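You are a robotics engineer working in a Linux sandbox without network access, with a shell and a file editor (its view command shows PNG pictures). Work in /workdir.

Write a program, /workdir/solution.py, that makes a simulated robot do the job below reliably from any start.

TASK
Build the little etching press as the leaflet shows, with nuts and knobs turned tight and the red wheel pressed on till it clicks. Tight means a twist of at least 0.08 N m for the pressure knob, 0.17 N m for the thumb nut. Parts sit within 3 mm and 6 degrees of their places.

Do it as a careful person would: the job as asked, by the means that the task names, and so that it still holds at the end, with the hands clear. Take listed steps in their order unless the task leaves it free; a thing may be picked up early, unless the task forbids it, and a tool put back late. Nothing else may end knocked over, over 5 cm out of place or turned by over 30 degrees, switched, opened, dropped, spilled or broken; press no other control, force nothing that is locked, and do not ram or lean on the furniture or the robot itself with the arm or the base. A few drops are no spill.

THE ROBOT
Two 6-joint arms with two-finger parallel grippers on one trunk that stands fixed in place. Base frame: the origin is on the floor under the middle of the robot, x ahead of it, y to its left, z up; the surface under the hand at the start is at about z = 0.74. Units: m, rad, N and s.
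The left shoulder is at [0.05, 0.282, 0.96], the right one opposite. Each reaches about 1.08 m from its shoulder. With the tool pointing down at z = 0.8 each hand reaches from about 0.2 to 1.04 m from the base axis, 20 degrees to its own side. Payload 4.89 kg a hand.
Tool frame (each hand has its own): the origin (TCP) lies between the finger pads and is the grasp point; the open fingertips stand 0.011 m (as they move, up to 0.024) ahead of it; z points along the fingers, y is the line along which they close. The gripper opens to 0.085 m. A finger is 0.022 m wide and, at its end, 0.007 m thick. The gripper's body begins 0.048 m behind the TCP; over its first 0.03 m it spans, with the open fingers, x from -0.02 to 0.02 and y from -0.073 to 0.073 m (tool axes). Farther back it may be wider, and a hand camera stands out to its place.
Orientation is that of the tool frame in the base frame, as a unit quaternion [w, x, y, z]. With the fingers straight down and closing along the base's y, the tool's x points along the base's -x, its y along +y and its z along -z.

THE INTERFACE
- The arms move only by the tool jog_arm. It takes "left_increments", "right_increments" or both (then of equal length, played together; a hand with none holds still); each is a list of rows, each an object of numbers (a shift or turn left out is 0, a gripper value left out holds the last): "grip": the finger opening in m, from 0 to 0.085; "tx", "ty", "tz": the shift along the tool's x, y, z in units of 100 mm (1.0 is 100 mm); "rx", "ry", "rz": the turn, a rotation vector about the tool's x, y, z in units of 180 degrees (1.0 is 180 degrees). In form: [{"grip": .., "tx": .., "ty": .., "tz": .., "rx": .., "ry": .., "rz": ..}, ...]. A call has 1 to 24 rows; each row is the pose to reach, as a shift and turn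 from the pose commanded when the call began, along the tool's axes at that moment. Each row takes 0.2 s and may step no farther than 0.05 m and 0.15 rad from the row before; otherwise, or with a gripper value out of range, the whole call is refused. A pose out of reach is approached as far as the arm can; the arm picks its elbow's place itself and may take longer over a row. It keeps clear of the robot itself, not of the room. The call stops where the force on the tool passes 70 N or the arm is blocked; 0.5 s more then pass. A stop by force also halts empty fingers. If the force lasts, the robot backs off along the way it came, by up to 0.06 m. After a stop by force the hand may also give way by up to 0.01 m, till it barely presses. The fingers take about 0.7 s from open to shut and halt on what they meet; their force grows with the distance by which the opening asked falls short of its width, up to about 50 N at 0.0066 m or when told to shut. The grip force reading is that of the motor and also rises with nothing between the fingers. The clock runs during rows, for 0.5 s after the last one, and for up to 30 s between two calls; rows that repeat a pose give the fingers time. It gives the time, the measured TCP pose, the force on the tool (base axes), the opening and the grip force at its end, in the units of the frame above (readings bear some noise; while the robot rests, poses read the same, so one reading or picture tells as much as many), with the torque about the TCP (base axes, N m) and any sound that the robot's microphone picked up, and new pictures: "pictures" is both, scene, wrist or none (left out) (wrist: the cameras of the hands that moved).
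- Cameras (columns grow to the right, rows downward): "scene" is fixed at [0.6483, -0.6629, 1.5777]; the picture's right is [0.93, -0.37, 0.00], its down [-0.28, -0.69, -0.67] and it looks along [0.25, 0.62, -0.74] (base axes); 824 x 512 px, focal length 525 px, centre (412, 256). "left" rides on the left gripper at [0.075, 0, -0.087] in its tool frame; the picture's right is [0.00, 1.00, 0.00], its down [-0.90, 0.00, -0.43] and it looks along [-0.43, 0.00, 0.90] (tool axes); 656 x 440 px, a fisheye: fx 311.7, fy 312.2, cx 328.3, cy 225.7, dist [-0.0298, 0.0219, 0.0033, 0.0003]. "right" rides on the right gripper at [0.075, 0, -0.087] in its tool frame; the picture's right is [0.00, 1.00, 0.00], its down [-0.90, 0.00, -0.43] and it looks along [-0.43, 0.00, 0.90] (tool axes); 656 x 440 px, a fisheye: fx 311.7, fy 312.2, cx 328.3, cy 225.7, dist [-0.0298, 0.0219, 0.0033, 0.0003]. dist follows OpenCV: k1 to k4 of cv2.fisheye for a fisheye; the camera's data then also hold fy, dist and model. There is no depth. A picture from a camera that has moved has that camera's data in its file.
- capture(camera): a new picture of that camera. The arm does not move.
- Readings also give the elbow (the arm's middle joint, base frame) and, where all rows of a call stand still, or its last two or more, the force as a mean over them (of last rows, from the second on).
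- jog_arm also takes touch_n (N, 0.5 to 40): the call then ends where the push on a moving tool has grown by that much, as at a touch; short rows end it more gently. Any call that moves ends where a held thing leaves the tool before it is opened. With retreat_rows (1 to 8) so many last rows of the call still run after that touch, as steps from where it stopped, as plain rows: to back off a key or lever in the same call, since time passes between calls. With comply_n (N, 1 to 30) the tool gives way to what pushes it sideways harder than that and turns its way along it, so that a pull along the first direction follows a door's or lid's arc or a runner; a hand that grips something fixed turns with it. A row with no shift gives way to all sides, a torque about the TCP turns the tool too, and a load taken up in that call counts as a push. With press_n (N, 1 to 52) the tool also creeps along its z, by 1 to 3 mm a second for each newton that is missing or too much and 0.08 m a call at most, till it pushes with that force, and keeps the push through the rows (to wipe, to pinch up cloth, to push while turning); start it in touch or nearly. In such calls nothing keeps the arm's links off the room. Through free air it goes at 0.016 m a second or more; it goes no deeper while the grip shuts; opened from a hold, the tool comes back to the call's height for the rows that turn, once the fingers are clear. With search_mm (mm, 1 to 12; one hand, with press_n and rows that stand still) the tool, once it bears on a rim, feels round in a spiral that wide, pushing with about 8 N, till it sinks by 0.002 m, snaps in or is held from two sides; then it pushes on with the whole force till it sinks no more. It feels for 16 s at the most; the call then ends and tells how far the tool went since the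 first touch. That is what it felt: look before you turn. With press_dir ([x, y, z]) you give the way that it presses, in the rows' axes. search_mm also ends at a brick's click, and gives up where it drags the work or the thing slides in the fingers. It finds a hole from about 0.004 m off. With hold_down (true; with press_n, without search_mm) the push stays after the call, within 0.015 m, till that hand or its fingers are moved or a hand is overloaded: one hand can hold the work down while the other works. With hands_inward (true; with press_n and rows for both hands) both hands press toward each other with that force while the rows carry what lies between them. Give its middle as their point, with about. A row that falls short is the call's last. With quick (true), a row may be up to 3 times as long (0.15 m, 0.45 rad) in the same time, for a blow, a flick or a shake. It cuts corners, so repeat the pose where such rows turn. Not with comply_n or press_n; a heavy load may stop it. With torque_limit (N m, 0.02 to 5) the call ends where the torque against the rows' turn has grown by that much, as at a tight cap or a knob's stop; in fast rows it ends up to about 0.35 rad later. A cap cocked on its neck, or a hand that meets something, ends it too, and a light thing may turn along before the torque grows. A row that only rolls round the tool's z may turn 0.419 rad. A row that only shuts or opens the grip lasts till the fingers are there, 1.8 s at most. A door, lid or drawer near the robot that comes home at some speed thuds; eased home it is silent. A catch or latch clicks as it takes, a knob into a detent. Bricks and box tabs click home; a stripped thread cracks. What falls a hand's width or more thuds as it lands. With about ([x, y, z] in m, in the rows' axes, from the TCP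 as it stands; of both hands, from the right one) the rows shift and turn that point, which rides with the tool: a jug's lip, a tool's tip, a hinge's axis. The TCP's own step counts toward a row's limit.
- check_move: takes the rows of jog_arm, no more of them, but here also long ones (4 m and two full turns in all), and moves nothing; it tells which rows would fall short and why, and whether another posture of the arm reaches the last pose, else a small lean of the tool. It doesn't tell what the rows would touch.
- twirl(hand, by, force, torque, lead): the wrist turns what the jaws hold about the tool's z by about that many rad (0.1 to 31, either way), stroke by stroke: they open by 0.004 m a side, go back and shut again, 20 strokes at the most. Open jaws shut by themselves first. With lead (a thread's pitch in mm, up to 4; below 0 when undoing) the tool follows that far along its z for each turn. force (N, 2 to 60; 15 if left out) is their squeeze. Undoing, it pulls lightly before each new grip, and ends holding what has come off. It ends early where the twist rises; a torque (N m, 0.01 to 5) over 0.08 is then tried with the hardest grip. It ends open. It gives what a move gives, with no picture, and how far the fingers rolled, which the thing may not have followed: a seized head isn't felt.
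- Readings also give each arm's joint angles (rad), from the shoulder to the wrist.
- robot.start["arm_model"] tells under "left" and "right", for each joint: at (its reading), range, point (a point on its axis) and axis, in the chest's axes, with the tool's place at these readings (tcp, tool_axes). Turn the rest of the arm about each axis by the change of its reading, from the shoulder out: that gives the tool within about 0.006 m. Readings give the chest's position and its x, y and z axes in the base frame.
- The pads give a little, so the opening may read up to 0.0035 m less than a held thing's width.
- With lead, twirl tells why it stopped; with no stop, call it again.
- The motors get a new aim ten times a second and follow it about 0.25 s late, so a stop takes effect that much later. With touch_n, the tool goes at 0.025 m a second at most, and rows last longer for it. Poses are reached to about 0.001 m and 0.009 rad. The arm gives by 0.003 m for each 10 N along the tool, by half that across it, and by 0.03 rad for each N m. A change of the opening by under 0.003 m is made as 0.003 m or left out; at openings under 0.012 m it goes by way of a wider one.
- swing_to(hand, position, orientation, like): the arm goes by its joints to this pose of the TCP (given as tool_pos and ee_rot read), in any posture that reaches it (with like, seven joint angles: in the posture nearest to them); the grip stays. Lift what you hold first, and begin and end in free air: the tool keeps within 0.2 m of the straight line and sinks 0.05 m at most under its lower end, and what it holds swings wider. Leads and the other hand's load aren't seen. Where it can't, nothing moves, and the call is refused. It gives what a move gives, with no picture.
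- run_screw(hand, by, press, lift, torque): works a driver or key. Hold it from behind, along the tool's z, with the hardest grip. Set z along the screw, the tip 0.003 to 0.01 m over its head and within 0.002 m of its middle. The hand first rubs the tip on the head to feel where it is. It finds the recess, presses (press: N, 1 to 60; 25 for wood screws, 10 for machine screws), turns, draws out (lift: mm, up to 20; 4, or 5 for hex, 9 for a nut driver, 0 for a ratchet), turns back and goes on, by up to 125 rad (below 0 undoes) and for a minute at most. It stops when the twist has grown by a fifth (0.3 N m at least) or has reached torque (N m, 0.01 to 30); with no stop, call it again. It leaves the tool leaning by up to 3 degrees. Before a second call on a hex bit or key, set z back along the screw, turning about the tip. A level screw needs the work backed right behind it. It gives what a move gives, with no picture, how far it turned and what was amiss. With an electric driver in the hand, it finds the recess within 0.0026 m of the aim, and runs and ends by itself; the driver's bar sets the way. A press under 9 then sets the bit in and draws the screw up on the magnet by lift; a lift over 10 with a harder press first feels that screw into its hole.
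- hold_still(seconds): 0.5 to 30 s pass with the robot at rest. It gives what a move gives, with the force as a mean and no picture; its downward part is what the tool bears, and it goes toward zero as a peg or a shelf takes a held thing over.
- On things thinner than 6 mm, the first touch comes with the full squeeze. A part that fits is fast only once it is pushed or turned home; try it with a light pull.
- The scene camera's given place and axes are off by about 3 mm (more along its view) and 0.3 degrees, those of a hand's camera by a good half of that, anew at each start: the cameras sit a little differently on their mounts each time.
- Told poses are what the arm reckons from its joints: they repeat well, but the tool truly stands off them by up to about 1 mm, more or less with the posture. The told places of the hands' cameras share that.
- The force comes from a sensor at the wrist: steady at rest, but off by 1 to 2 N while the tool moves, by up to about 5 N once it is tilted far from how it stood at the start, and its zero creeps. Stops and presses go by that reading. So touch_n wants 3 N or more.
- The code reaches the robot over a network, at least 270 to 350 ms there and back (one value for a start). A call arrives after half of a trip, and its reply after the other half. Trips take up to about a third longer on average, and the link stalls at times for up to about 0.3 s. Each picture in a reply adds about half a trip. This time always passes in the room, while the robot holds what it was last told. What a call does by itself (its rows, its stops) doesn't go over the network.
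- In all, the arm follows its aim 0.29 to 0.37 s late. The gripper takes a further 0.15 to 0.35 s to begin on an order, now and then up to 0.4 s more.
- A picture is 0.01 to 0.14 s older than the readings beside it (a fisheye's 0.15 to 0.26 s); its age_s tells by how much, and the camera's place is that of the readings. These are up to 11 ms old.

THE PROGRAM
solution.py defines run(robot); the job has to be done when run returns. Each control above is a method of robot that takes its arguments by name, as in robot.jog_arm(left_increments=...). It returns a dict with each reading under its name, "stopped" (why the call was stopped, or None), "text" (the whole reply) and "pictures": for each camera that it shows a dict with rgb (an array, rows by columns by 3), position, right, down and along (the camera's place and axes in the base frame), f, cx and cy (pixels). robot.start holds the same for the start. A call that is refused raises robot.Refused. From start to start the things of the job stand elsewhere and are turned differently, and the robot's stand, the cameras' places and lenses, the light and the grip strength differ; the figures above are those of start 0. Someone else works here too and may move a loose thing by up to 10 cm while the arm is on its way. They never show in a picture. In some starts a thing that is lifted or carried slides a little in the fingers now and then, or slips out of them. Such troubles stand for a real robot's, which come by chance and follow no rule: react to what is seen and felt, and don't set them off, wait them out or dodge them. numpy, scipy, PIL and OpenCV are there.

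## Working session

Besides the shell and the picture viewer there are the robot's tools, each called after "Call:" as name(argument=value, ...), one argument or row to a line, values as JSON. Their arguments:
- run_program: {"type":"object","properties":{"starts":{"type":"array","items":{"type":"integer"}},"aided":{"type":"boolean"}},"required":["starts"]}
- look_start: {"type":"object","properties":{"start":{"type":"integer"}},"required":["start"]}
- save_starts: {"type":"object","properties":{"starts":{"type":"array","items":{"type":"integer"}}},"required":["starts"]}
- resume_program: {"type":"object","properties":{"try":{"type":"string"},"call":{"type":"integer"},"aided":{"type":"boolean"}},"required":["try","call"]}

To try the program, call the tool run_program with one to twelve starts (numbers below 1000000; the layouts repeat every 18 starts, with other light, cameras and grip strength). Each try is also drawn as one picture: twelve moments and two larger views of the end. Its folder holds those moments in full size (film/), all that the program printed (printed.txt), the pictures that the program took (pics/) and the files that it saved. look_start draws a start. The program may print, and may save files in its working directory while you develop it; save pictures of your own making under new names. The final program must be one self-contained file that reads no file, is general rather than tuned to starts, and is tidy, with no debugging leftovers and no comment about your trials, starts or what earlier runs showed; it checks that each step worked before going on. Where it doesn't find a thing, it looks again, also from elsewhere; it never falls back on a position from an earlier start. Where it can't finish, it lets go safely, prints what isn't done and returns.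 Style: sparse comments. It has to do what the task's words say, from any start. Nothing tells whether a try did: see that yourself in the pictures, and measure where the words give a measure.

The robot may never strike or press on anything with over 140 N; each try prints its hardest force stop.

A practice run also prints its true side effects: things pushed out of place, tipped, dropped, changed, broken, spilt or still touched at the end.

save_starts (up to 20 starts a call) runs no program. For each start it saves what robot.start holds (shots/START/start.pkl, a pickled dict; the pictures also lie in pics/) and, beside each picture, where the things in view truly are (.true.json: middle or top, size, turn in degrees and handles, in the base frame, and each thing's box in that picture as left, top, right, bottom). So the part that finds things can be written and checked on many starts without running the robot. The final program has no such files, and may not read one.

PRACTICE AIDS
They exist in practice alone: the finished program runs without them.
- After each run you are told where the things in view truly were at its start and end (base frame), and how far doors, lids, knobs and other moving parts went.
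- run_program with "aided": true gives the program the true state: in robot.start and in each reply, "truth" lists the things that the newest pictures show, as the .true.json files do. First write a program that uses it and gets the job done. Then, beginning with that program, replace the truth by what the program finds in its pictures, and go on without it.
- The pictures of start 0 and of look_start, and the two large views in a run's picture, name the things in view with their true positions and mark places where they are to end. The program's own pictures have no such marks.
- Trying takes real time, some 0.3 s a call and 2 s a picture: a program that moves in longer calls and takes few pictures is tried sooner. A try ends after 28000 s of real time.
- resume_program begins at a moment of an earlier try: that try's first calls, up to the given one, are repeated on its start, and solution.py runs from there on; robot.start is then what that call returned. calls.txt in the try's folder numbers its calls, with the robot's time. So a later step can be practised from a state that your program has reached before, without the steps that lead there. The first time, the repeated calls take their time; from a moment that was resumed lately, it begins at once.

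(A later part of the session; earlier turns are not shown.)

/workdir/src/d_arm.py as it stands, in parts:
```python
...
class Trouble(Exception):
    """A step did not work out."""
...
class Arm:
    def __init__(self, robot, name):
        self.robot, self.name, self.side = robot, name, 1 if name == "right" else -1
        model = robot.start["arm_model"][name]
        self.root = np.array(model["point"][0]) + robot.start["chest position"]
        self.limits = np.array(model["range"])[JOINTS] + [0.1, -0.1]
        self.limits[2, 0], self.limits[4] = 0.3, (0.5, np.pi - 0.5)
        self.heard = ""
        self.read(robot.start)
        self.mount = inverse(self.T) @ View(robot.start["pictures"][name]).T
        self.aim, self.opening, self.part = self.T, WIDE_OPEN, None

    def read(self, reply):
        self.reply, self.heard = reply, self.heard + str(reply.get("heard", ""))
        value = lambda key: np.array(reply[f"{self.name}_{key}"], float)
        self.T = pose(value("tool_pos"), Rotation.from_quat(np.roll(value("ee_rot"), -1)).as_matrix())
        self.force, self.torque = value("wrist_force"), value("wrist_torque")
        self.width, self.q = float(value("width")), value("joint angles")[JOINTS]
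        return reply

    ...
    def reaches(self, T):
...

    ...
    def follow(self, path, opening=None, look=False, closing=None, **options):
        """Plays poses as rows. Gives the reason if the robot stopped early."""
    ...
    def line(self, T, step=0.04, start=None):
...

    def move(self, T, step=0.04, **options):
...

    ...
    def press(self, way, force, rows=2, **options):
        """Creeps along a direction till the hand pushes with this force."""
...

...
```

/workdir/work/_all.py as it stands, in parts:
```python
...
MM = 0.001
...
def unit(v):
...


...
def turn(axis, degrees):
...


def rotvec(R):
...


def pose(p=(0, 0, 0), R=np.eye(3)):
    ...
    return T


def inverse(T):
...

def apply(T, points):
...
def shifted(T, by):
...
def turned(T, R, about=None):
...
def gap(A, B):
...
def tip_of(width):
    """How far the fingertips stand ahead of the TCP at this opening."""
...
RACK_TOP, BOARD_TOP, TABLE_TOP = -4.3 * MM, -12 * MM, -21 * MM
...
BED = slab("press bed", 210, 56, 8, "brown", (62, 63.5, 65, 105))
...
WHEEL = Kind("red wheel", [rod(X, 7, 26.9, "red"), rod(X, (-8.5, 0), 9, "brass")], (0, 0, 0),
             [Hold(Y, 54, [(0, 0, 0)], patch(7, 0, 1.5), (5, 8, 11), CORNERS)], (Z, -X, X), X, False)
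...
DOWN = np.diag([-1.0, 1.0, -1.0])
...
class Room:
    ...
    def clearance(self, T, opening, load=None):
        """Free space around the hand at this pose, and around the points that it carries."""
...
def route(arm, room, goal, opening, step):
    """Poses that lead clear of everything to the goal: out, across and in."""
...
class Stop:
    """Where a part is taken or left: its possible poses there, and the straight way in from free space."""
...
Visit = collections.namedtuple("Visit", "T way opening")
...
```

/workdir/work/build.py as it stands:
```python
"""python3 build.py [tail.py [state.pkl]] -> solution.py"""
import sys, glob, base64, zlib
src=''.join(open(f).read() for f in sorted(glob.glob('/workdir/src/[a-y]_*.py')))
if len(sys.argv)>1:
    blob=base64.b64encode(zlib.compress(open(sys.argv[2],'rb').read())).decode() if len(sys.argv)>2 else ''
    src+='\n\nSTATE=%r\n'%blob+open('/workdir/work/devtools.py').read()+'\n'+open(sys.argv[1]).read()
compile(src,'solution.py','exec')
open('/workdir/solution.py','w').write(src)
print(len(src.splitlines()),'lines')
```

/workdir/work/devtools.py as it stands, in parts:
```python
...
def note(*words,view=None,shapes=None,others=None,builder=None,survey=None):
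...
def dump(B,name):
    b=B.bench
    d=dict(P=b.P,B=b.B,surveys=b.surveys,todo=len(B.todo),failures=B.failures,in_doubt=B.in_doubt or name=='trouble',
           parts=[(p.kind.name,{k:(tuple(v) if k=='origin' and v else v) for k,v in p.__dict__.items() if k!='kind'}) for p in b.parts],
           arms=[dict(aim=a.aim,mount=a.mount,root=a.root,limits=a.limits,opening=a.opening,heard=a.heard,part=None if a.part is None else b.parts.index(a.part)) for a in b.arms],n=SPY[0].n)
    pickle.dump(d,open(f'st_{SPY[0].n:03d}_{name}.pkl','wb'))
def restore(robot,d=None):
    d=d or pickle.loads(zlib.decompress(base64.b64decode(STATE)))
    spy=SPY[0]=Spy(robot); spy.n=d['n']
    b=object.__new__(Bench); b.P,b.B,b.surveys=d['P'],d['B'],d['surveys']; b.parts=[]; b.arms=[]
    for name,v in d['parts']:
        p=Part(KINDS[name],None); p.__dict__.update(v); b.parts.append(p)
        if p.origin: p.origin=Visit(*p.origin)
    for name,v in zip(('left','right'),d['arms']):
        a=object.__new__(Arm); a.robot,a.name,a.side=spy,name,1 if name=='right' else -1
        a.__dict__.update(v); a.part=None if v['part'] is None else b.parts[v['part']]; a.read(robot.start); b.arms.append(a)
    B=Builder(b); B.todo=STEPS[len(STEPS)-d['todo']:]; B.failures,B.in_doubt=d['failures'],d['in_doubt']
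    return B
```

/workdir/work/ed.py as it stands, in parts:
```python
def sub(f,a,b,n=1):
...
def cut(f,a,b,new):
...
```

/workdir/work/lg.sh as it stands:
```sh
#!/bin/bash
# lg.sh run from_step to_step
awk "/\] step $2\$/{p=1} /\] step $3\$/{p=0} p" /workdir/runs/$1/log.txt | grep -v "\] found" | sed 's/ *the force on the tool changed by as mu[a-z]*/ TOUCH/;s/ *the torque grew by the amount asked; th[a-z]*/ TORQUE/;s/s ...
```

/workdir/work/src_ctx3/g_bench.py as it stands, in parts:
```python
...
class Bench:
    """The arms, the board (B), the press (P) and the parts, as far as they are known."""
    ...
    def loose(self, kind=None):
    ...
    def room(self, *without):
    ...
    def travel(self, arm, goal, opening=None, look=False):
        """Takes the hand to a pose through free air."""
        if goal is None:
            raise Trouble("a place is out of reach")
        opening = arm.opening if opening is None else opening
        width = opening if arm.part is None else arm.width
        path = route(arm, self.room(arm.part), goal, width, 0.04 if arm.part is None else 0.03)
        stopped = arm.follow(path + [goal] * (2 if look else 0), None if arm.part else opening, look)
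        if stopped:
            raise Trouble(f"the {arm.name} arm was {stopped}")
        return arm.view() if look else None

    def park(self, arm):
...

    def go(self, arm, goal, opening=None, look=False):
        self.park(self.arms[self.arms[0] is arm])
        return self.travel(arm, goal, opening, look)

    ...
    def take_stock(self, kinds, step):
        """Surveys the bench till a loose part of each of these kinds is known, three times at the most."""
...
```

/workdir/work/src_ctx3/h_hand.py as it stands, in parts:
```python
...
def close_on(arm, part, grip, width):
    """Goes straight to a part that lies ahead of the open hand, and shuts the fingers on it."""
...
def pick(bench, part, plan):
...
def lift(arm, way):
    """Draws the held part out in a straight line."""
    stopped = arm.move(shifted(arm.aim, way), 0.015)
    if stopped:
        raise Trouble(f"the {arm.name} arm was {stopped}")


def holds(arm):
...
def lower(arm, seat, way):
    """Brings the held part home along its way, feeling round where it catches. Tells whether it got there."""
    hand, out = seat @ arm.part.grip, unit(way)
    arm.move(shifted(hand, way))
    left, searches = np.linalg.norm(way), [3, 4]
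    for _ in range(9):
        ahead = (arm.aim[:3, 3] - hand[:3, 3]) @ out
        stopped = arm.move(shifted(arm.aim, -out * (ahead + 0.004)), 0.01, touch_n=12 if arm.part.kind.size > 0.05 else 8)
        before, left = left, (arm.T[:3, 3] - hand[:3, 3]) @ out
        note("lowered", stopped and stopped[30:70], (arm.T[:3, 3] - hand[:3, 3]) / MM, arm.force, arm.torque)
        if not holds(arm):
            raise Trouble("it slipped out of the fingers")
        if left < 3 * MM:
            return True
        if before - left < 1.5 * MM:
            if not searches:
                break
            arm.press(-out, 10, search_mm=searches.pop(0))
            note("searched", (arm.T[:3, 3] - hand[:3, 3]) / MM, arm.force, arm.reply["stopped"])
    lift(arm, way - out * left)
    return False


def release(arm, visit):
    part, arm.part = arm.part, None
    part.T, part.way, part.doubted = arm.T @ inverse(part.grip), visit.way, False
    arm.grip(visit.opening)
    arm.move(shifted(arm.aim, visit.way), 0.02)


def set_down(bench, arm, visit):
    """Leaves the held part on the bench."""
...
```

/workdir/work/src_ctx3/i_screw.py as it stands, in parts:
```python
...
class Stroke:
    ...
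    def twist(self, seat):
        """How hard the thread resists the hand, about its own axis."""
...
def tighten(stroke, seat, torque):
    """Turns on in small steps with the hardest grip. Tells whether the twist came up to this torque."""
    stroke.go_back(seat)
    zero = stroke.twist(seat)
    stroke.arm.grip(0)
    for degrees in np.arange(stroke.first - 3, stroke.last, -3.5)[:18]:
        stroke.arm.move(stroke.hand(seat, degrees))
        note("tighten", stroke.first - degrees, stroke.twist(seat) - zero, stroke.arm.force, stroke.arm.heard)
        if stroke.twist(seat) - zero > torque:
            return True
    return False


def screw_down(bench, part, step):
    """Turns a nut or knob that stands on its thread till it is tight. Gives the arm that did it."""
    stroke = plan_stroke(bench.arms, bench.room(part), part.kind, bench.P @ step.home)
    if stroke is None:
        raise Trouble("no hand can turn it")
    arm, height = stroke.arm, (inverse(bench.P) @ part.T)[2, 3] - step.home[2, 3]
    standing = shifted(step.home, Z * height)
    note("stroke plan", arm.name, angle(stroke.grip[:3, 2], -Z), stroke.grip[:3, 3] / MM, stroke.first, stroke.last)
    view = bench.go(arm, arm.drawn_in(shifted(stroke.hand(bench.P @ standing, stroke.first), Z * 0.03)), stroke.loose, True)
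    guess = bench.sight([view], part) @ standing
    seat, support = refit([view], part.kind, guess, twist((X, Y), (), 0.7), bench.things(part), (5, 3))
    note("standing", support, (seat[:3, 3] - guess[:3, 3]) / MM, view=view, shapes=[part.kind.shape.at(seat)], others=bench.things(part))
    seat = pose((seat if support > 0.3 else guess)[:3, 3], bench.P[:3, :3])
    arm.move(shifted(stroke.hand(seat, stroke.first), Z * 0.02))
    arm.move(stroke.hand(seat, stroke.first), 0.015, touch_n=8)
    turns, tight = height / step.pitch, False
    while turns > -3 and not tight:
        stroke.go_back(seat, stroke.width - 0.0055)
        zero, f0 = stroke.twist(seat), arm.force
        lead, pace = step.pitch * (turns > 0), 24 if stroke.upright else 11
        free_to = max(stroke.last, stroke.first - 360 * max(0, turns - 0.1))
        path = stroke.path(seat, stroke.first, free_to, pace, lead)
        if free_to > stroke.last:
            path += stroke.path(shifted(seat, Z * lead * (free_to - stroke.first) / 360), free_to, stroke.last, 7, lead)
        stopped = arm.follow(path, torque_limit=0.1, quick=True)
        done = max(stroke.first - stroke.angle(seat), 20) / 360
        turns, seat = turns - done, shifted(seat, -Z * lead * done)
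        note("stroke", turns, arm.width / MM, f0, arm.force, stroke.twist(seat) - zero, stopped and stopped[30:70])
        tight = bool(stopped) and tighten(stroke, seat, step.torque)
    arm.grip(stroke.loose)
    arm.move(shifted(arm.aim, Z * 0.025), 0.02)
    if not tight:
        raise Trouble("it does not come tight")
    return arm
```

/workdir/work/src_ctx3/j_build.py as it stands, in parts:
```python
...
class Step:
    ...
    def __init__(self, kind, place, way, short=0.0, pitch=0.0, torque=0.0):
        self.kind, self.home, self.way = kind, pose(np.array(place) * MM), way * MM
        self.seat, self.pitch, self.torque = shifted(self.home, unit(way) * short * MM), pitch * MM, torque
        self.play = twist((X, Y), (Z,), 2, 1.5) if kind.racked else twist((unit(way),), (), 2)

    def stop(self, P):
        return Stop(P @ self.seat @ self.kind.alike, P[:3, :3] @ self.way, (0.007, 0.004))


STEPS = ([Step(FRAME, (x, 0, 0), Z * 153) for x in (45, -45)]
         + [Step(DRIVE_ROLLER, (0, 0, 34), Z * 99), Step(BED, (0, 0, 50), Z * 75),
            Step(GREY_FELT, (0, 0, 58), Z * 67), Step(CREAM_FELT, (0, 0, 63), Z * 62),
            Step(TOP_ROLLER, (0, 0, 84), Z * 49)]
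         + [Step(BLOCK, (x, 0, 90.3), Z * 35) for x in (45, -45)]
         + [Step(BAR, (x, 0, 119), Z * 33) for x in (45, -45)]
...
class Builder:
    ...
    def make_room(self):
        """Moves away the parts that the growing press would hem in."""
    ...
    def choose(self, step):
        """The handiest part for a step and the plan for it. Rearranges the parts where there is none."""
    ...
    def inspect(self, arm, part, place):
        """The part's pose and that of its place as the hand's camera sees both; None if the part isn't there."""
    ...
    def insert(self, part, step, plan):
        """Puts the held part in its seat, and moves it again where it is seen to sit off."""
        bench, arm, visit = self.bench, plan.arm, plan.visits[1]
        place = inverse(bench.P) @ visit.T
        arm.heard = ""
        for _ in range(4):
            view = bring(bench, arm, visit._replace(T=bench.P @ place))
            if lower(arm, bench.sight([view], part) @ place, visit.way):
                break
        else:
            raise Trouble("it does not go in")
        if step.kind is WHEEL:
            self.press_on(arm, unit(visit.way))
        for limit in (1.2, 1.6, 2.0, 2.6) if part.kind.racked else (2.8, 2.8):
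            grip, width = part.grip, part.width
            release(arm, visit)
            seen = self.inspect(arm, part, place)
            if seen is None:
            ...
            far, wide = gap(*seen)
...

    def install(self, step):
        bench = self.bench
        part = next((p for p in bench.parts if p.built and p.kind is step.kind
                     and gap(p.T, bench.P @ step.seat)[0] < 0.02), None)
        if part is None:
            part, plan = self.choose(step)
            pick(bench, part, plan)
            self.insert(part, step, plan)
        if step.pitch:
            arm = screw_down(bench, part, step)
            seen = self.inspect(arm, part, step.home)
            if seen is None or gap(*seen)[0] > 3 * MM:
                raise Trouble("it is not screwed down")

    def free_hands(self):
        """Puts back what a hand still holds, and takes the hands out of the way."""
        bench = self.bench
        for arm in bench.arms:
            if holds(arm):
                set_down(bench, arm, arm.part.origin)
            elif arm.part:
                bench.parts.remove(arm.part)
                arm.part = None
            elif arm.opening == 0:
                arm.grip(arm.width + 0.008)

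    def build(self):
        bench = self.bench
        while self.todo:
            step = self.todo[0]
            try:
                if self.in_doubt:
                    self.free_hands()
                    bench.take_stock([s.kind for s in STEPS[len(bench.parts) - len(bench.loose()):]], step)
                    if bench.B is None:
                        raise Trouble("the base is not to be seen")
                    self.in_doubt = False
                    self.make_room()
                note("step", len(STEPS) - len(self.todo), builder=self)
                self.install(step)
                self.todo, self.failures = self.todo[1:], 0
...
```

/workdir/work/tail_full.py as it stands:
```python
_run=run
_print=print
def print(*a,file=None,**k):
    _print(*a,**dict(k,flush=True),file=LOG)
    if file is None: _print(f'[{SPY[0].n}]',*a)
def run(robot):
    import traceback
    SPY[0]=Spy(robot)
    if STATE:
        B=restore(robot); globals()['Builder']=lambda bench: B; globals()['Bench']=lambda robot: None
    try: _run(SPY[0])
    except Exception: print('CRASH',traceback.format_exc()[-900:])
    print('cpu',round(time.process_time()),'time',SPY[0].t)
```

```bash
cd /workdir/work; python3 - <<'E'
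from ed import *
# travel: rise before opening wider where that would be tight
sub('src/g_bench.py','''        path = route(arm, self.room(arm.part), goal, width, 0.04 if arm.part is None else 0.03)
''','''        room = self.room(arm.part)
        if not arm.part and opening > arm.opening and room.clearance(arm.aim, opening) < 3 * MM:
            lift(arm, Z * 0.03)
        path = route(arm, room, goal, width, 0.04 if arm.part is None else 0.03)
''')
sub('src/h_hand.py','''    """Draws the held part out in a straight line."""''','''    """Draws the hand out in a straight line."""''')
sub('src/h_hand.py','''        if left < 3 * MM:
            return True
''','''        if left < 2.2 * MM:
            return True
''')
sub('src/h_hand.py','''def release(arm, visit):''','''def wag(arm):
    """Swings the far end of a long part to and fro while tipping it down, so that it drops between its guides."""
    start, pivot = arm.aim, apply(arm.aim, Z * tip_of(arm.width))
    far = unit((apply(arm.aim @ inverse(arm.part.grip), arm.part.kind.middle) - pivot) * [1, 1, 0])
    yaws = 1.8 * np.sin(np.linspace(0, 3 * np.pi, 19))
    path = [turned(start, turn(Z, yaw) @ turn(np.cross(Z, far), 0.7 + 0.1 * k), pivot) for k, yaw in enumerate(yaws)]
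    arm.follow(path + path[-1:])
    note("wagged", (arm.T - start)[:3, 3] / MM, np.degrees(rotvec(arm.T[:3, :3] @ start[:3, :3].T)), arm.force, arm.torque)


def release(arm, visit):''')
sub('src/j_build.py','''        self.play = twist((X, Y), (Z,), 2, 1.5) if kind.racked else twist((unit(way),), (), 2)

    def stop(self, P):
        return Stop(P @ self.seat @ self.kind.alike, P[:3, :3] @ self.way, (0.007, 0.004))
''','''        self.play = twist((X, Y), (Z,), 2, 1.5) if kind.racked else twist((unit(way),), (), 2)
        if kind is BED:
            self.play = np.vstack([self.play, twist((), (Y,), degrees=4)])

    def stop(self, P):
        spare = (0.014, 0.007, 0.004) if self.kind.racked else (0.007, 0.004)
        return Stop(P @ self.seat @ self.kind.alike, P[:3, :3] @ self.way, spare)
''')
cut('src/j_build.py','''        for limit in (1.2, 1.6''','''    def install(self, step):''','''        for limit in (1.7, 2.0, 2.3, 2.6) if part.kind.racked else (2.8, 2.8):
            grip, width = part.grip, part.width
            if step.kind is BED:
                wag(arm)
            release(arm, visit)
            seen = self.inspect(arm, part, place)
            if seen is None:
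                raise Trouble("it is not to be seen in its seat")
            far, wide = gap(*seen)
            if far < limit * MM and wide < 0.045 or step.kind is WHEEL:
                part.T = bench.P @ place
                part.built = True
                return
            part.T = seen[0]
            bench.go(arm, shifted(part.T @ grip, visit.way), visit.opening)
            close_on(arm, part, grip, width)
            lift(arm, unit(visit.way) * 0.008)
            if not lower(arm, seen[1], unit(visit.way) * 0.008):
                break
        raise Trouble("it does not sit right")

    def press_on(self, arm, out):
        """Pushes the wheel on, harder and harder, till it clicks. The other hand helps before the press would slide."""
        start, helper = arm.T[:3, 3], self.bench.other(arm)
        for force in (14, 20, 26, 31, 36, 41, 46, 52):
            if arm.clicked:
                break
            if force == 41:
                self.hold_down(helper)
            arm.press(-out, force, 4)
            note("pushed", force, (arm.T[:3, 3] - start) / MM, arm.force, arm.reply.get("heard"))
            if (start - arm.T[:3, 3]) @ out > 0.015:
                break
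        if helper.opening == 0:
            lift(helper, Z * 0.06)
            self.bench.park(helper)
        if not arm.clicked:
            raise Trouble("it does not click")

    def hold_down(self, arm):
        """Leans the shut fingers on the nearer end of the bed."""
        bench = self.bench
        spot = apply(bench.P, np.array([0, -91 * arm.side, 58]) * MM)
        leans = (turn(Y, -lean) @ turn(X, 8 * arm.side) @ DOWN for lean in (0, 8, 15, 22))
        hands = (pose(spot - R[:, 2] * tip_of(0), R) for R in leans)
        hand = next((T for T in hands if arm.reaches(T) and arm.reaches(shifted(T, Z * 0.06))), None)
        bench.travel(arm, None if hand is None else shifted(hand, Z * 0.06), 0.0)
        arm.move(shifted(hand, -Z * 0.004), 0.015, touch_n=6)
        arm.press(-Z, 30, 6, hold_down=True)
        note("held down", (arm.T - hand)[:3, 3] / MM, arm.force)

''')
sub('src/j_build.py','        arm.heard = ""\n','        arm.clicked = False\n')
sub('src/d_arm.py','        self.heard = ""\n','        self.clicked = False\n')
sub('src/d_arm.py','''        self.reply, self.heard = reply, self.heard + str(reply.get("heard", ""))
''','''        self.reply = reply
        self.clicked |= any(sound in str(reply.get("heard")) for sound in ("snap", "click"))
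''')
sub('src/i_screw.py','stroke.arm.heard)','stroke.arm.reply.get("heard"))')
sub('src/i_screw.py','zero, f0 = stroke.twist(seat), arm.force\n        lead','lead')
sub('src/i_screw.py','arm.width / MM, f0, arm.force, stroke.twist(seat) - zero, stopped and stopped[30:70])','arm.width / MM, arm.force, stroke.twist(seat), stopped and stopped[30:70], arm.reply.get("heard"))')
sub('work/devtools.py','heard=a.heard,','clicked=a.clicked,')
sub('work/devtools.py',"a.__dict__.update(v);","a.clicked=False; a.__dict__.update(v);")
sub('src/g_bench.py','''    def go(self, arm, goal, opening=None, look=False):
        self.park(self.arms[self.arms[0] is arm])
''','''    def other(self, arm):
        return self.arms[self.arms[0] is arm]

    def go(self, arm, goal, opening=None, look=False):
        self.park(self.other(arm))
''')
cut('src/j_build.py','    def install(self, step):',None,'''    def install(self, step):
        bench = self.bench
        part = next((p for p in bench.parts if p.built and p.kind is step.kind
                     and gap(p.T, bench.P @ step.seat)[0] < 0.02), None)
        if part is None:
            part, plan = self.choose(step)
            pick(bench, part, plan)
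            self.insert(part, step, plan)
        if step.pitch:
            arm, tight = screw_down(bench, part, step)
            seen = self.inspect(arm, part, step.home)
            if seen is None:
                bench.parts.remove(part)
                raise Trouble("it is not to be seen on its thread")
            if not tight or gap(*seen)[0] > 3 * MM:
                part.T = bench.P @ step.home @ inverse(seen[1]) @ seen[0]
                raise Trouble("it is not screwed down tight")

    def free_hands(self):
        """Puts back what a hand still holds, and takes the hands out of the way."""
        bench = self.bench
        for arm in bench.arms:
            if holds(arm):
                set_down(bench, arm, arm.part.origin)
            elif arm.part:
                bench.parts.remove(arm.part)
                arm.part = None
            elif arm.opening < arm.width - 0.002:
                arm.grip(arm.width + 0.008)
        for arm in bench.arms if bench.surveys else ():
            try:
                bench.park(arm)
            except Trouble:
                arm.move(shifted(arm.aim, Z * 0.08), 0.02, touch_n=15)
                bench.park(arm)

    def build(self):
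        bench = self.bench
        while self.todo and self.failures < 5:
            step = self.todo[0]
            try:
                if self.in_doubt:
                    self.free_hands()
                    bench.take_stock([s.kind for s in STEPS[len(bench.parts) - len(bench.loose()):]], step)
                    if bench.B is None:
                        raise Trouble("the base is not to be seen")
                    self.in_doubt = False
                    self.make_room()
                note("step", len(STEPS) - len(self.todo), builder=self)
                self.install(step)
                self.todo, self.failures = self.todo[1:], 0
            except Trouble as trouble:
                print(f"{step.kind.name}: {trouble}")
                note("trouble", builder=self)
                self.failures, self.in_doubt = self.failures + 1, True

    def finish(self):
        """Leaves both hands empty and clear."""
        try:
            self.free_hands()
        except Trouble as trouble:
            print(f"Clearing the hands: {trouble}")
            for arm in filter(holds, self.bench.arms):
                arm.move(shifted(arm.aim, -Z * (arm.aim[2, 3] - self.bench.B[2, 3] - TABLE_TOP)), touch_n=6)
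                release(arm, Visit(None, Z * 0.08, arm.width + 0.008))


def run(robot):
    builder = Builder(Bench(robot))
    builder.build()
    builder.finish()
    print("Not done: " + ", ".join(step.kind.name for step in builder.todo) if builder.todo else "The press is built.")
''')
sub('src/i_screw.py','''    if not tight:
        raise Trouble("it does not come tight")
    return arm
''','''    return arm, tight
''')
sub('src/i_screw.py','"""Turns a nut or knob that stands on its thread till it is tight. Gives the arm that did it."""','"""Turns down a nut or knob that stands on its thread. Gives the arm that did it, and whether it came tight."""')
E
python3 build.py tail_full.py; grep -n "heard" ../runs/016*/printed.txt | head -3; ls ../runs/020_start0/st_* ../runs/020_start21/st_* | tr '\n' ' '; ./lg.sh 020_start0 17 99
```

```text
1814 lines
13:[334 1010s] wheel at 35 [-60.48   0.87  34.08] [-29.4  -4.2   3.4] [-0.03  0.18 -0.11] ['heard: snap'] ['stopped', 'text', 'time_s', 'heard', 'pictures']
../runs/020_start0/st_020_step_0.pkl ../runs/020_start0/st_032_step_1.pkl ../runs/020_start0/st_047_step_2.pkl ../runs/020_start0/st_060_step_3.pkl ../runs/020_start0/st_073_step_4.pkl ../runs/020_start0/st_094_step_5.pkl ../runs/020_start0/st_106_step_6.pkl ../runs/020_start0/st_119_step_7.pkl ../runs/020_start0/st_133_step_8.pkl ../runs/020_start0/st_144_step_9.pkl ../runs/020_start0/st_159_step_10.pkl ../runs/020_start0/st_172_step_11.pkl ../runs/020_start0/st_256_step_12.pkl ../runs/020_start0/st_327_step_13.pkl ../runs/020_start0/st_394_step_14.pkl ../runs/020_start0/st_457_step_15.pkl ../runs/020_start0/st_537_step_16.pkl ../runs/020_start0/st_600_step_17.pkl ../runs/020_start21/st_020_step_0.pkl ../runs/020_start21/st_035_step_1.pkl ../runs/020_start21/st_050_step_2.pkl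 ../runs/020_start21/st_077_step_3.pkl ../runs/020_start21/st_088_step_4.pkl ../runs/020_start21/st_099_step_5.pkl ../runs/020_start21/st_110_step_6.pkl ../runs/020_start21/st_123_step_7.pkl ../runs/020_start21/st_136_step_8.pkl ../runs/020_start21/st_158_step_9.pkl ../runs/020_start21/st_169_step_10.pkl ../runs/020_start21/st_182_step_11.pkl ../runs/020_start21/st_244_step_12.pkl ../runs/020_start21/st_331_step_13.pkl ../runs/020_start21/st_393_step_14.pkl ../runs/020_start21/st_459_step_15.pkl ../runs/020_start21/st_538_step_16.pkl ../runs/020_start21/st_603_step_17.pkl [600 1987s] step 17
[600 1987s] plan red wheel 2.89 right [30, 30] [-11.4    0.     7.75] [70, 61]
[602 2001s] hover red wheel 0.73 [1.7  0.78 0.  ] 0.20
[605 2007s] closed 53.60 54.00 [-0.73 -0.31  0.41] [-0.9 -1.  -0.6]
[607 2020s] held 0.72 0.72 [-0.33  0.03 -0.74] [-0.   -1.13 -0.  ]
[607 2020s] press 0.52 [ 0.75  1.91 -1.  ] [0.08 0.01 0.09]
[609 2024s] lowered TOUCH [-12.57   0.44  -0.79] [-1.6 -1.1 -0.6] [ 0.16 -0.2   0.13]
[610 2026s] lowered TOUCH [-0.37  0.04  0.71] [-3.1 -1.6  1.9] [ 0.2  -0.14  0.14]
[611 2028s] pushed 14 [ 0.4  0.  -0.1] [-12.9  -2.1   3.3] 
[612 2030s] pushed 20 [0.4 0.3 0.1] [-19.5  -3.5   4.1] 
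[613 2032s] pushed 26 [0.6 0.4 0.1] [-25.1  -3.4   4.4] 
[614 2034s] pushed 31 [2.2 0.6 0.5] [-28.8  -5.1   5.8] snap
[617 2038s] press 0.41 [ 1.2   1.95 -0.57] [ 0.1  -0.    0.01]
[617 2038s] inspect 0.41 [-0.57  0.    0.  ] 0.00
The press is built.
cpu 163 time 2047.4
```

```bash
cd /workdir/work; cat tail_full.py > tail_w.py; cat >> tail_w.py <<'E'
_install=Builder.install
def install(self,step):
    if 4<=STEPS.index(step)<17: return
    _install(self,step)
Builder.install=install
E
python3 build.py tail_w.py; sed -i 's/if force == 41:/if force == 20:/' ../solution.py
```

```text
1819 lines
```

Call:
run_program(
  starts=[4,7,5],
)

```text
start 4: the program ran to its end; ended at 315 s after 93 calls; force stops 0; side effects: none; picture: runs/023_start4/film.png
truly, at the start (base frame, m): drive roller middle [0.906, -0.111, 0.765], turned -90.0 degrees; top roller middle [0.915, -0.181, 0.765], turned -90.0 degrees; press bed middle [0.867, 0.33, 0.761], turned -90.0 degrees; grey press felt middle [0.778, 0.33, 0.759], turned -90.0 degrees; cream press felt middle [0.693, 0.33, 0.759], turned -90.0 degrees; side frame middle [0.95, 0.395, 0.809], turned -90.0 degrees; bearing block middle [0.689, 0.218, 0.76], turned -8.0 degrees; bridge bar middle [0.695, -0.026, 0.755], turned 132.0 degrees; side frame middle [0.95, 0.26, 0.809], turned -90.0 degrees; bearing block middle [0.656, -0.21, 0.76], turned -136.0 degrees; bridge bar middle [0.765, -0.294, 0.755], turned 160.0 degrees; thumb nut middle [0.714, -0.105, 0.755], turned 123.0 degrees; thumb nut middle [0.834, -0.167, 0.755], turned 3.0 degrees; thumb nut middle [0.709, -0.196, 0.755], turned 102.0 degrees; thumb nut middle [0.65, -0.31, 0.755], turned 121.0 degrees; pressure knob middle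 [0.629, -0.113, 0.755], turned 147.0 degrees
truly, at the end (base frame, m): drive roller middle [0.839, 0.061, 0.795], turned -91.0 degrees; top roller middle [0.915, -0.181, 0.765], turned -90.0 degrees; press bed middle [0.847, 0.059, 0.815], turned -90.0 degrees; grey press felt middle [0.778, 0.33, 0.759], turned -90.0 degrees; cream press felt middle [0.693, 0.33, 0.759], turned -90.0 degrees; side frame middle [0.801, 0.061, 0.821], turned 90.0 degrees; bearing block middle [0.689, 0.218, 0.76], turned -8.0 degrees; bridge bar middle [0.695, -0.026, 0.755], turned 132.0 degrees; side frame middle [0.892, 0.06, 0.821], turned -90.0 degrees; bearing block middle [0.656, -0.21, 0.76], turned -137.0 degrees; bridge bar middle [0.765, -0.294, 0.755], turned 160.0 degrees; thumb nut middle [0.714, -0.105, 0.755], turned 122.0 degrees; thumb nut middle [0.834, -0.167, 0.755], turned 2.0 degrees; thumb nut middle [0.709, -0.196, 0.755], turned 102.0 degrees; thumb nut middle [0.65, -0.31, 0.755], turned 121.0 degrees; pressure knob middle [0.629, -0.113, 0.755], turned 147.0 degrees
[93] The press is built.
[93] cpu 83 time 314.9

start 7: the program ran to its end; ended at 590 s after 167 calls; force stops 0; side effects: none; picture: runs/023_start7/film.png
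truly, at the start (base frame, m): drive roller middle [0.906, -0.111, 0.765], turned -90.0 degrees; top roller middle [0.915, -0.181, 0.765], turned -90.0 degrees; press bed middle [0.867, 0.33, 0.761], turned -90.0 degrees; grey press felt middle [0.778, 0.33, 0.759], turned -90.0 degrees; cream press felt middle [0.693, 0.33, 0.759], turned -90.0 degrees; side frame middle [0.95, 0.395, 0.809], turned -90.0 degrees; bearing block middle [0.746, 0.129, 0.76], turned -87.0 degrees; bridge bar middle [0.721, 0.057, 0.755], turned -138.0 degrees; side frame middle [0.95, 0.26, 0.809], turned -90.0 degrees; bearing block middle [0.743, -0.268, 0.76], turned 165.0 degrees; bridge bar middle [0.837, -0.281, 0.755], turned -69.0 degrees; thumb nut middle [0.648, -0.001, 0.755], turned -22.0 degrees; thumb nut middle [0.723, -0.013, 0.755], turned -97.0 degrees; thumb nut middle [0.631, -0.185, 0.748], turned -77.0 degrees; thumb nut middle [0.627, -0.101, 0.752], turned -83.0 degrees; pressure knob middle [0.768, -0.174, 0.759], turned -157.0 degrees
truly, at the end (base frame, m): drive roller middle [0.837, 0.062, 0.795], turned -88.0 degrees; press bed middle [0.844, 0.063, 0.815], turned -88.0 degrees; grey press felt middle [0.779, 0.33, 0.759], turned -90.0 degrees; cream press felt middle [0.694, 0.33, 0.759], turned -90.0 degrees; side frame middle [0.8, 0.06, 0.821], turned 92.0 degrees; bearing block middle [0.747, 0.129, 0.76], turned -87.0 degrees; bridge bar middle [0.722, 0.057, 0.755], turned -138.0 degrees; side frame middle [0.89, 0.064, 0.821], turned -88.0 degrees; bridge bar middle [0.838, -0.281, 0.755], turned -69.0 degrees; thumb nut middle [0.649, -0.001, 0.755], turned -22.0 degrees; thumb nut middle [0.724, -0.013, 0.755], turned -97.0 degrees;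 thumb nut middle [0.631, -0.185, 0.748], turned -76.0 degrees; thumb nut middle [0.627, -0.101, 0.752], turned -83.0 degrees; pressure knob middle [0.66, -0.287, 0.759], turned 92.0 degrees; hand wheel middle [0.78, 0.06, 0.795], turned -88.0 degrees
[71] press bed: the left arm was stopped in row 10 (left hand): the held thing left the tool; the commanded pose is now the measured one
[107] press bed: the fingers did not take it as they should
[167] The press is built.
[167] cpu 174 time 589.3

start 5: the program ran to its end; ended at 317 s after 100 calls; force stops 0; side effects: none; picture: runs/023_start5/film.png
truly, at the start (base frame, m): drive roller middle [0.906, -0.211, 0.765], turned -90.0 degrees; top roller middle [0.915, -0.281, 0.765], turned -90.0 degrees; press bed middle [0.867, 0.23, 0.761], turned -90.0 degrees; grey press felt middle [0.778, 0.23, 0.759], turned -90.0 degrees; cream press felt middle [0.693, 0.23, 0.759], turned -90.0 degrees; side frame middle [0.95, 0.295, 0.809], turned -90.0 degrees; bearing block middle [0.752, -0.303, 0.76], turned 92.0 degrees; bridge bar middle [0.632, -0.03, 0.754], turned -47.0 degrees; side frame middle [0.95, 0.16, 0.809], turned -90.0 degrees; bearing block middle [0.684, -0.14, 0.76], turned 141.0 degrees; bridge bar middle [0.868, -0.386, 0.755], turned -71.0 degrees; thumb nut middle [0.707, -0.279, 0.755], turned -47.0 degrees; thumb nut middle [0.773, -0.225, 0.755], turned -77.0 degrees; thumb nut middle [0.739, -0.345, 0.755], turned -113.0 degrees; thumb nut middle [0.814, -0.279, 0.755], turned -167.0 degrees; pressure knob middle [0.731, -0.061, 0.759], turned 33.0 degrees
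truly, at the end (base frame, m): drive roller middle [0.839, -0.04, 0.795], turned -90.0 degrees; top roller middle [0.915, -0.281, 0.765], turned -90.0 degrees; press bed middle [0.846, -0.04, 0.815], turned -90.0 degrees; grey press felt middle [0.778, 0.23, 0.759], turned -90.0 degrees; cream press felt middle [0.693, 0.23, 0.759], turned -90.0 degrees; side frame middle [0.801, -0.04, 0.821], turned -90.0 degrees; bearing block middle [0.752, -0.303, 0.76], turned 92.0 degrees; bridge bar middle [0.632, -0.03, 0.753], turned -47.0 degrees; side frame middle [0.891, -0.04, 0.821], turned -90.0 degrees; bearing block middle [0.684, -0.14, 0.76], turned 141.0 degrees; bridge bar middle [0.868, -0.386, 0.755], turned -71.0 degrees; thumb nut middle [0.707, -0.279, 0.755], turned -47.0 degrees; thumb nut middle [0.773, -0.225, 0.755], turned -77.0 degrees; thumb nut middle [0.739, -0.345, 0.755], turned -113.0 degrees; thumb nut middle [0.814, -0.279, 0.755], turned -167.0 degrees; pressure knob middle [0.732, -0.061, 0.759], turned 33.0 degrees
[100] The press is built.
[100] cpu 82 time 316.9
```

```bash
cd /workdir/work
for s in 4 5 7; do echo "=== $s"; ./lg.sh 023_start$s 0 99 | grep -v -E "\] (press|step) " ; done | cut -c1-140 | head -190
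```

```text
=== 4
[20 53s] plan side frame 4.05 left [38, 38] [  0.    18.6  114.65] [30, 21]
[22 94s] hover side frame 0.77 [-0.42 -0.02  0.  ] 0.07
[25 100s] closed 14.00 14.00 [-0.1   1.08 -0.3 ] [ 0.8 -0.2 -0.3]
[27 106s] held 0.64 0.64 [-2.11  0.01  3.07] [ 0.08 -1.12  0.02]
[29 115s] lowered None [ 0.35  0.12 -0.62] [-1.2 -1.2  4.2] [-0.03  0.24 -0.08]
[32 120s] inspect 0.45 [0.  0.  0.3] 0.00
[32 120s] plan side frame 2.50 left [0, 0] [  0.     0.   113.49] [30, 21]
[33 124s] hover side frame 0.76 [0.83 0.35 0.  ] 0.14
[36 130s] closed 14.00 14.00 [-0.42 -0.49  0.11] [0.6 0.3 0.4]
[39 142s] held 0.61 0.61 [-0.02 -0.01  0.26] [-0.01 -0.02  0.02]
[41 151s] lowered None [ 0.41  0.   -0.25] [-0.2 -0.7  3.2] [0.28 0.03 0.03]
[44 156s] inspect 0.55 [ 0.    0.   -0.94] 0.00
[44 156s] plan drive roller 1.43 right [15, 15] [  7.19   0.   -17.94] [48, 39]
[47 170s] hover drive roller 0.40 [ 0.85 -0.06  0.  ] 0.31
[50 176s] closed 32.00 32.00 [-0.09  0.26  0.22] [-1.9  1.   1. ]
[52 184s] held 0.52 0.52 [ 0.01 -0.12 -0.41] [-0.09  0.62 -0.36]
[54 191s] lowered None [ 0.19 -0.   -0.04] [-1.7 -1.5  5.2] [0.11 0.08 0.07]
[57 195s] inspect 0.37 [ 0.    0.   -1.36] 0.00
[57 195s] plan press bed 2.83 left [15, 15] [  0.   -68.36  20.56] [72, 70]
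[60 212s] hover press bed 0.68 [ 0.02 -0.61  0.  ] 0.09
[63 219s] closed 56.00 56.00 [ 0.15 -0.05 -0.32] [0.  0.  0.2]
[65 226s] held 0.74 0.74 [-0.79 -0.07  0.96] [ 0.04 -0.51 -0.44]
[67 232s] lowered None [ 0.63 -0.15 -0.15] [0.4 1.1 5.7] [-0.4   0.08  0.01]
[68 238s] wagged [ 0.18 -0.76  2.95] [ 2.19 -0.27  0.39] [-1.   1.1  6.1] [-0.07 -0.12  0.11]
[71 242s] inspect 0.56 [ 0.7 -1.3  0. ] 0.20
[71 242s] plan red wheel 2.16 right [8, 8] [-7.25  0.    8.48] [70, 61]
[73 254s] hover red wheel 0.61 [ 0.79 -0.27  0.  ] 0.35
[76 261s] closed 53.60 54.00 [ 0.07  0.16 -0.28] [-0.9 -0.6  0.7]
[78 272s] held 0.62 0.62 [-0.36 -0.    0.14] [0.01 0.17 0.09]
[80 276s] lowered None [1.94 0.48 0.  ] [-8.8 -1.  -0.5] [ 0.02 -0.16 -0.01]
[81 278s] pushed 14 [0.2 0.3 0.1] [-15.5  -1.9  -0.7] None
[84 290s] held down [ 0.32  0.71 -0.73] [-7.3  1.5 30.9]
[85 292s] pushed 20 [ 0.7  1.  -0.5] [-20.1  -2.9   2.2] None
[86 294s] pushed 26 [ 1.8  0.8 -0.4] [-25.4  -5.4   3.3] snap
[91 306s] inspect 0.37 [1.96 0.   0.  ] 0.00
The press is built.
cpu 83 time 314.9
=== 5
[20 52s] plan side frame 5.23 left [45, 45] [  0.   18.1 115.1] [30, 21]
[22 93s] hover side frame 0.73 [-0.72  0.02  0.  ] 0.10
[25 98s] closed 14.00 14.00 [ 0.2   0.46 -0.25] [ 0.8 -2.4  1.1]
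[27 103s] held 0.58 0.58 [-0.5  -0.03  0.21] [ 0.1   0.72 -0.15]
[29 112s] lowered None [ 0.48  0.36 -0.69] [ 0.8 -1.9  3. ] [ 0.15  0.06 -0.11]
[32 117s] inspect 0.49 [ 0.    0.   -0.46] 0.00
[32 117s] plan side frame 2.99 left [15, 15] [  0.    20.57 113.67] [30, 21]
[34 125s] hover side frame 0.72 [ 0.15 -0.82  0.  ] 0.05
[37 130s] closed 14.00 14.00 [ 0.25 -0.18  0.17] [ 0.3 -0.9  0.6]
[39 136s] held 0.72 0.72 [-0.09  0.03  0.32] [ 0.38  0.03 -0.21]
[41 146s] lowered None [ 0.61 -0.36  0.11] [-2.4 -2.   3.8] [0.22 0.18 0.  ]
[44 150s] inspect 0.65 [0.   0.   0.82] 0.00
[44 150s] plan drive roller 1.01 right [8, 8] [-2.17  0.   15.42] [48, 39]
[46 163s] hover drive roller 0.29 [-1.08 -0.05  0.  ] 0.03
[49 168s] closed 31.60 32.00 [-0.24  0.41  0.21] [ 0.6 -0.2  0.6]
[51 176s] held 0.50 0.50 [-0.34 -0.06  0.95] [0.   0.14 0.01]
[53 183s] lowered None [ 0.56 -0.    0.31] [ 0.6 -0.3  4.3] [0.06 0.   0.  ]
[56 187s] inspect 0.36 [0.   0.   0.79] 0.00
[56 187s] plan press bed 2.81 left [15, 15] [ 0.   68.36 20.56] [72, 70]
[58 201s] hover press bed 0.77 [-0.88 -0.72  0.  ] 0.03
[61 207s] closed 56.00 56.00 [-0.49  0.16  0.19] [ 0.9 -1.2  0.6]
[63 214s] held 0.56 0.56 [-0.78 -0.03  1.  ] [-0.06 -0.12 -0.31]
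[65 220s] lowered None [ 0.2  -0.22 -0.99] [-1.4 -0.9  4.8] [ 0.2  -0.13 -0.03]
[66 225s] wagged [ 0.55 -0.96  2.91] [ 1.72 -0.26  0.21] [ 0.4 -0.2  5.4] [-0.25  0.21  0.07]
[69 229s] inspect 0.54 [-0.03  0.57  0.  ] 2.65
[72 237s] closed 56.00 56.00 [-0.16 -0.38 -1.07] [-0.2  0.1  1.6]
[75 240s] lowered None [0.49 0.07 1.58] [-2.4  1.9  9.1] [-0.28  0.15 -0.12]
[76 245s] wagged [-0.36 -0.73  4.98] [1.92 0.32 0.01] [-1.9  1.5  8.3] [-0.08  0.46 -0.14]
[79 248s] inspect 0.55 [-0.48 -0.07  0.  ] 1.47
[79 248s] plan red wheel 2.16 right [8, 8] [-7.25  0.    8.48] [70, 61]
[81 261s] hover red wheel 0.48 [-1.96 -0.18  0.  ] 0.46
[84 267s] closed 54.00 54.00 [-0.17 -0.18 -0.44] [ 0.1 -0.8  0. ]
[86 278s] held 0.53 0.53 [-1.26  0.05  1.79] [ 0.02 -0.61  0.18]
[88 282s] lowered None [1.55 0.06 0.24] [-7.  -0.7 -0.6] [0.08 0.01 0.04]
[89 284s] pushed 14 [ 0.4  0.  -0.5] [-12.8  -1.1  -0.1] None
[92 295s] held down [ 0.39 -0.03 -0.91] [-7.8  2.7 29.8]
[93 297s] pushed 20 [1.8 0.7 0. ] [-19.7  -3.1   3.2] snap
[98 309s] inspect 0.37 [1.13 0.   0.  ] 0.00
The press is built.
cpu 82 time 316.9
=== 7
[20 54s] plan side frame 3.99 left [38, 38] [  0.    18.6  114.65] [30, 21]
[22 95s] hover side frame 0.66 [-0.08 -0.65  0.  ] 0.05
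[25 101s] closed 14.00 14.00 [-0.2  -0.09  0.16] [1.7 0.4 1. ]
[27 106s] held 0.62 0.62 [-0.47 -0.   -0.52] [0.23 1.11 0.04]
[29 111s] lowered TOUCH [  0.84  -1.94 128.1 ] [ 1.3 -2.9 -3. ] [-0.14  0.1  -0.14]
[30 112s] lowered TOUCH [  0.74  -1.64 127.2 ] [ 1.4 -1.5 -4.3] [-0.07  0.2  -0.21]
[31 125s] searched [ 0.34  0.46 48.1 ] [ 1.3  0.3 -3.4] None
[32 128s] lowered None [ 0.64  0.46 -0.1 ] [ 2.1 -1.4  4.8] [ 0.1   0.07 -0.15]
[35 133s] inspect 0.42 [0.   0.   0.03] 0.00
[35 133s] plan side frame 2.45 left [0, 0] [  0.     0.   113.49] [30, 21]
[36 137s] hover side frame 0.73 [1.29 0.31 0.  ] 0.33
[39 143s] closed 14.00 14.00 [-0.96 -0.06 -0.3 ] [0.1 0.8 0.2]
[42 154s] held 0.59 0.59 [0.73 0.17 2.03] [0.03 2.54 0.  ]
[44 158s] lowered TOUCH [  0.38   0.55 146.37] [ 0.4  0.5 -3.3] [0.04 0.06 0.01]
[45 160s] lowered TOUCH [ -0.22  -1.05 145.27] [-0.1  0.3 -3.9] [-0.06 -0.01  0.01]
[46 171s] searched [ 0.58  0.05 65.17] [ 0.6  0.7 -3.7] None
[47 174s] lowered None [ 0.88  0.15 -2.03] [-0.3  0.2  0.9] [0.18 0.08 0.03]
[50 180s] inspect 0.46 [0.   0.   0.76] 0.00
[50 180s] plan drive roller 1.46 right [15, 15] [  7.19   0.   -17.94] [48, 39]
[53 196s] hover drive roller 0.34 [ 0.3  -0.01  0.  ] 0.04
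[56 202s] closed 31.50 32.00 [0.07 0.63 0.14] [ 0.9 -0.2 -0.5]
[58 210s] held 0.49 0.49 [ 0.33 -0.06 -1.69] [-0.04  0.22 -0.16]
[60 217s] lowered None [0.81 0.16 0.34] [-0.9 -0.1  6.4] [-0.13  0.26 -0.01]
[63 221s] inspect 0.34 [0.   0.   0.14] 0.00
[63 221s] plan press bed 2.83 left [15, 15] [  0.   -68.36  20.56] [72, 70]
[66 237s] hover press bed 0.66 [ 0.42 -0.44  0.  ] 0.21
[69 244s] closed 56.00 56.00 [-0.1   0.3   0.56] [ 0.9 -0.4  0.4]
press bed: the left arm was stopped in row 10 (left hand): the held thing left the tool
[71 249s] trouble
[91 306s] stock 15 15 ['press bed', 'top roller', 'thumb nut', 'pressure knob']
[91 306s] plan press bed 3.03 left [15, 15] [ 0.   68.88 22.49] [72, 70]
[93 346s] hover press bed 0.46 [ 0.57 -0.64  0.  ] 1.34
[96 352s] closed 56.00 56.00 [ 0.22 -0.46  0.31] [0.7 0.4 0.2]
[98 360s] held 0.49 0.39 [1.22 0.   5.58] [ 0.1  -3.03 -0.02]
[100 366s] lowered None [-0.01 -0.05 -1.21] [0.1 0.4 4.1] [-0.03  0.22  0.04]
[101 371s] wagged [-0.41 -0.51  2.59] [ 2.28 -0.12  0.2 ] [ 0.6 -0.1  4.1] [-0.16  0.3   0.07]
[104 374s] inspect 0.50 [-0.32  0.89  0.02] 5.09
[107 382s] closed 16.00 56.00 [11.05  1.81 10.54] [31.8  0.1 13.9]
press bed: the fingers did not take it as they should
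[107 382s] trouble
[128 442s] stock 15 15 ['top roller', 'thumb nut', 'pressure knob']
[128 442s] plan press bed 5.55 left [16, 15] [   0.   -101.64   20.56] [72, 70]
[130 482s] hover press bed 0.52 [ 0.4  -0.18  0.  ] 0.26
[133 490s] closed 56.50 56.00 [ 0.57  0.1  -0.04] [ 0.4  0.5 -0.1]
[135 494s] held 0.45 0.45 [-1.34  0.18  1.35] [-0.12  0.94  0.17]
[137 501s] lowered None [ 0.48 -0.03  0.63] [-1.   1.2  7. ] [-0.07  0.28  0.  ]
[138 506s] wagged [ 0.76 -1.09  4.53] [1.66 0.18 0.01] [-1.6  1.5  8.2] [-0.32  0.22  0.03]
[141 509s] inspect 0.58 [-0.99  0.91  0.  ] 1.19
[141 509s] plan red wheel 2.16 right [8, 8] [-7.25  0.    8.48] [70, 61]
[143 521s] hover red wheel 0.54 [ 0.33 -0.15  0.  ] 0.48
[146 528s] closed 53.50 54.00 [ 0.21  0.4  -0.07] [ 0.4  0.1 -0.5]
[149 539s] held 0.53 0.53 [-0.28  0.02 -0.31] [-0.   -0.02 -0.02]
[151 545s] lowered None [1.18 0.35 0.5 ] [-6.9 -1.2  2.4] [ 0.03  0.05 -0.1 ]
[152 547s] pushed 14 [ 0.2 -0.1  0. ] [-11.   -2.1   1.4] None
[155 558s] held down [-0.27  0.07  0.28] [-7.3  1.5 31.3]
[156 560s] pushed 20 [0.7 0.2 0.2] [-21.4  -4.2   1.8] None
[157 561s] pushed 26 [0.9 0.2 0.2] [-24.6  -4.7   1.4] None
[158 563s] pushed 31 [1.4 0.6 0.2] [-30.1  -5.1   2.7] None
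[159 565s] pushed 36 [ 4.4  0.5 -0.1] [-31.3  -5.7   2.9] None
[160 566s] pushed 41 [ 7.4  1.  -0.2] [-37.5  -7.7   3. ] snap
[165 578s] inspect 0.38 [1.11 0.   0.  ] 0.00
The press is built.
cpu 174 time 589.3
```

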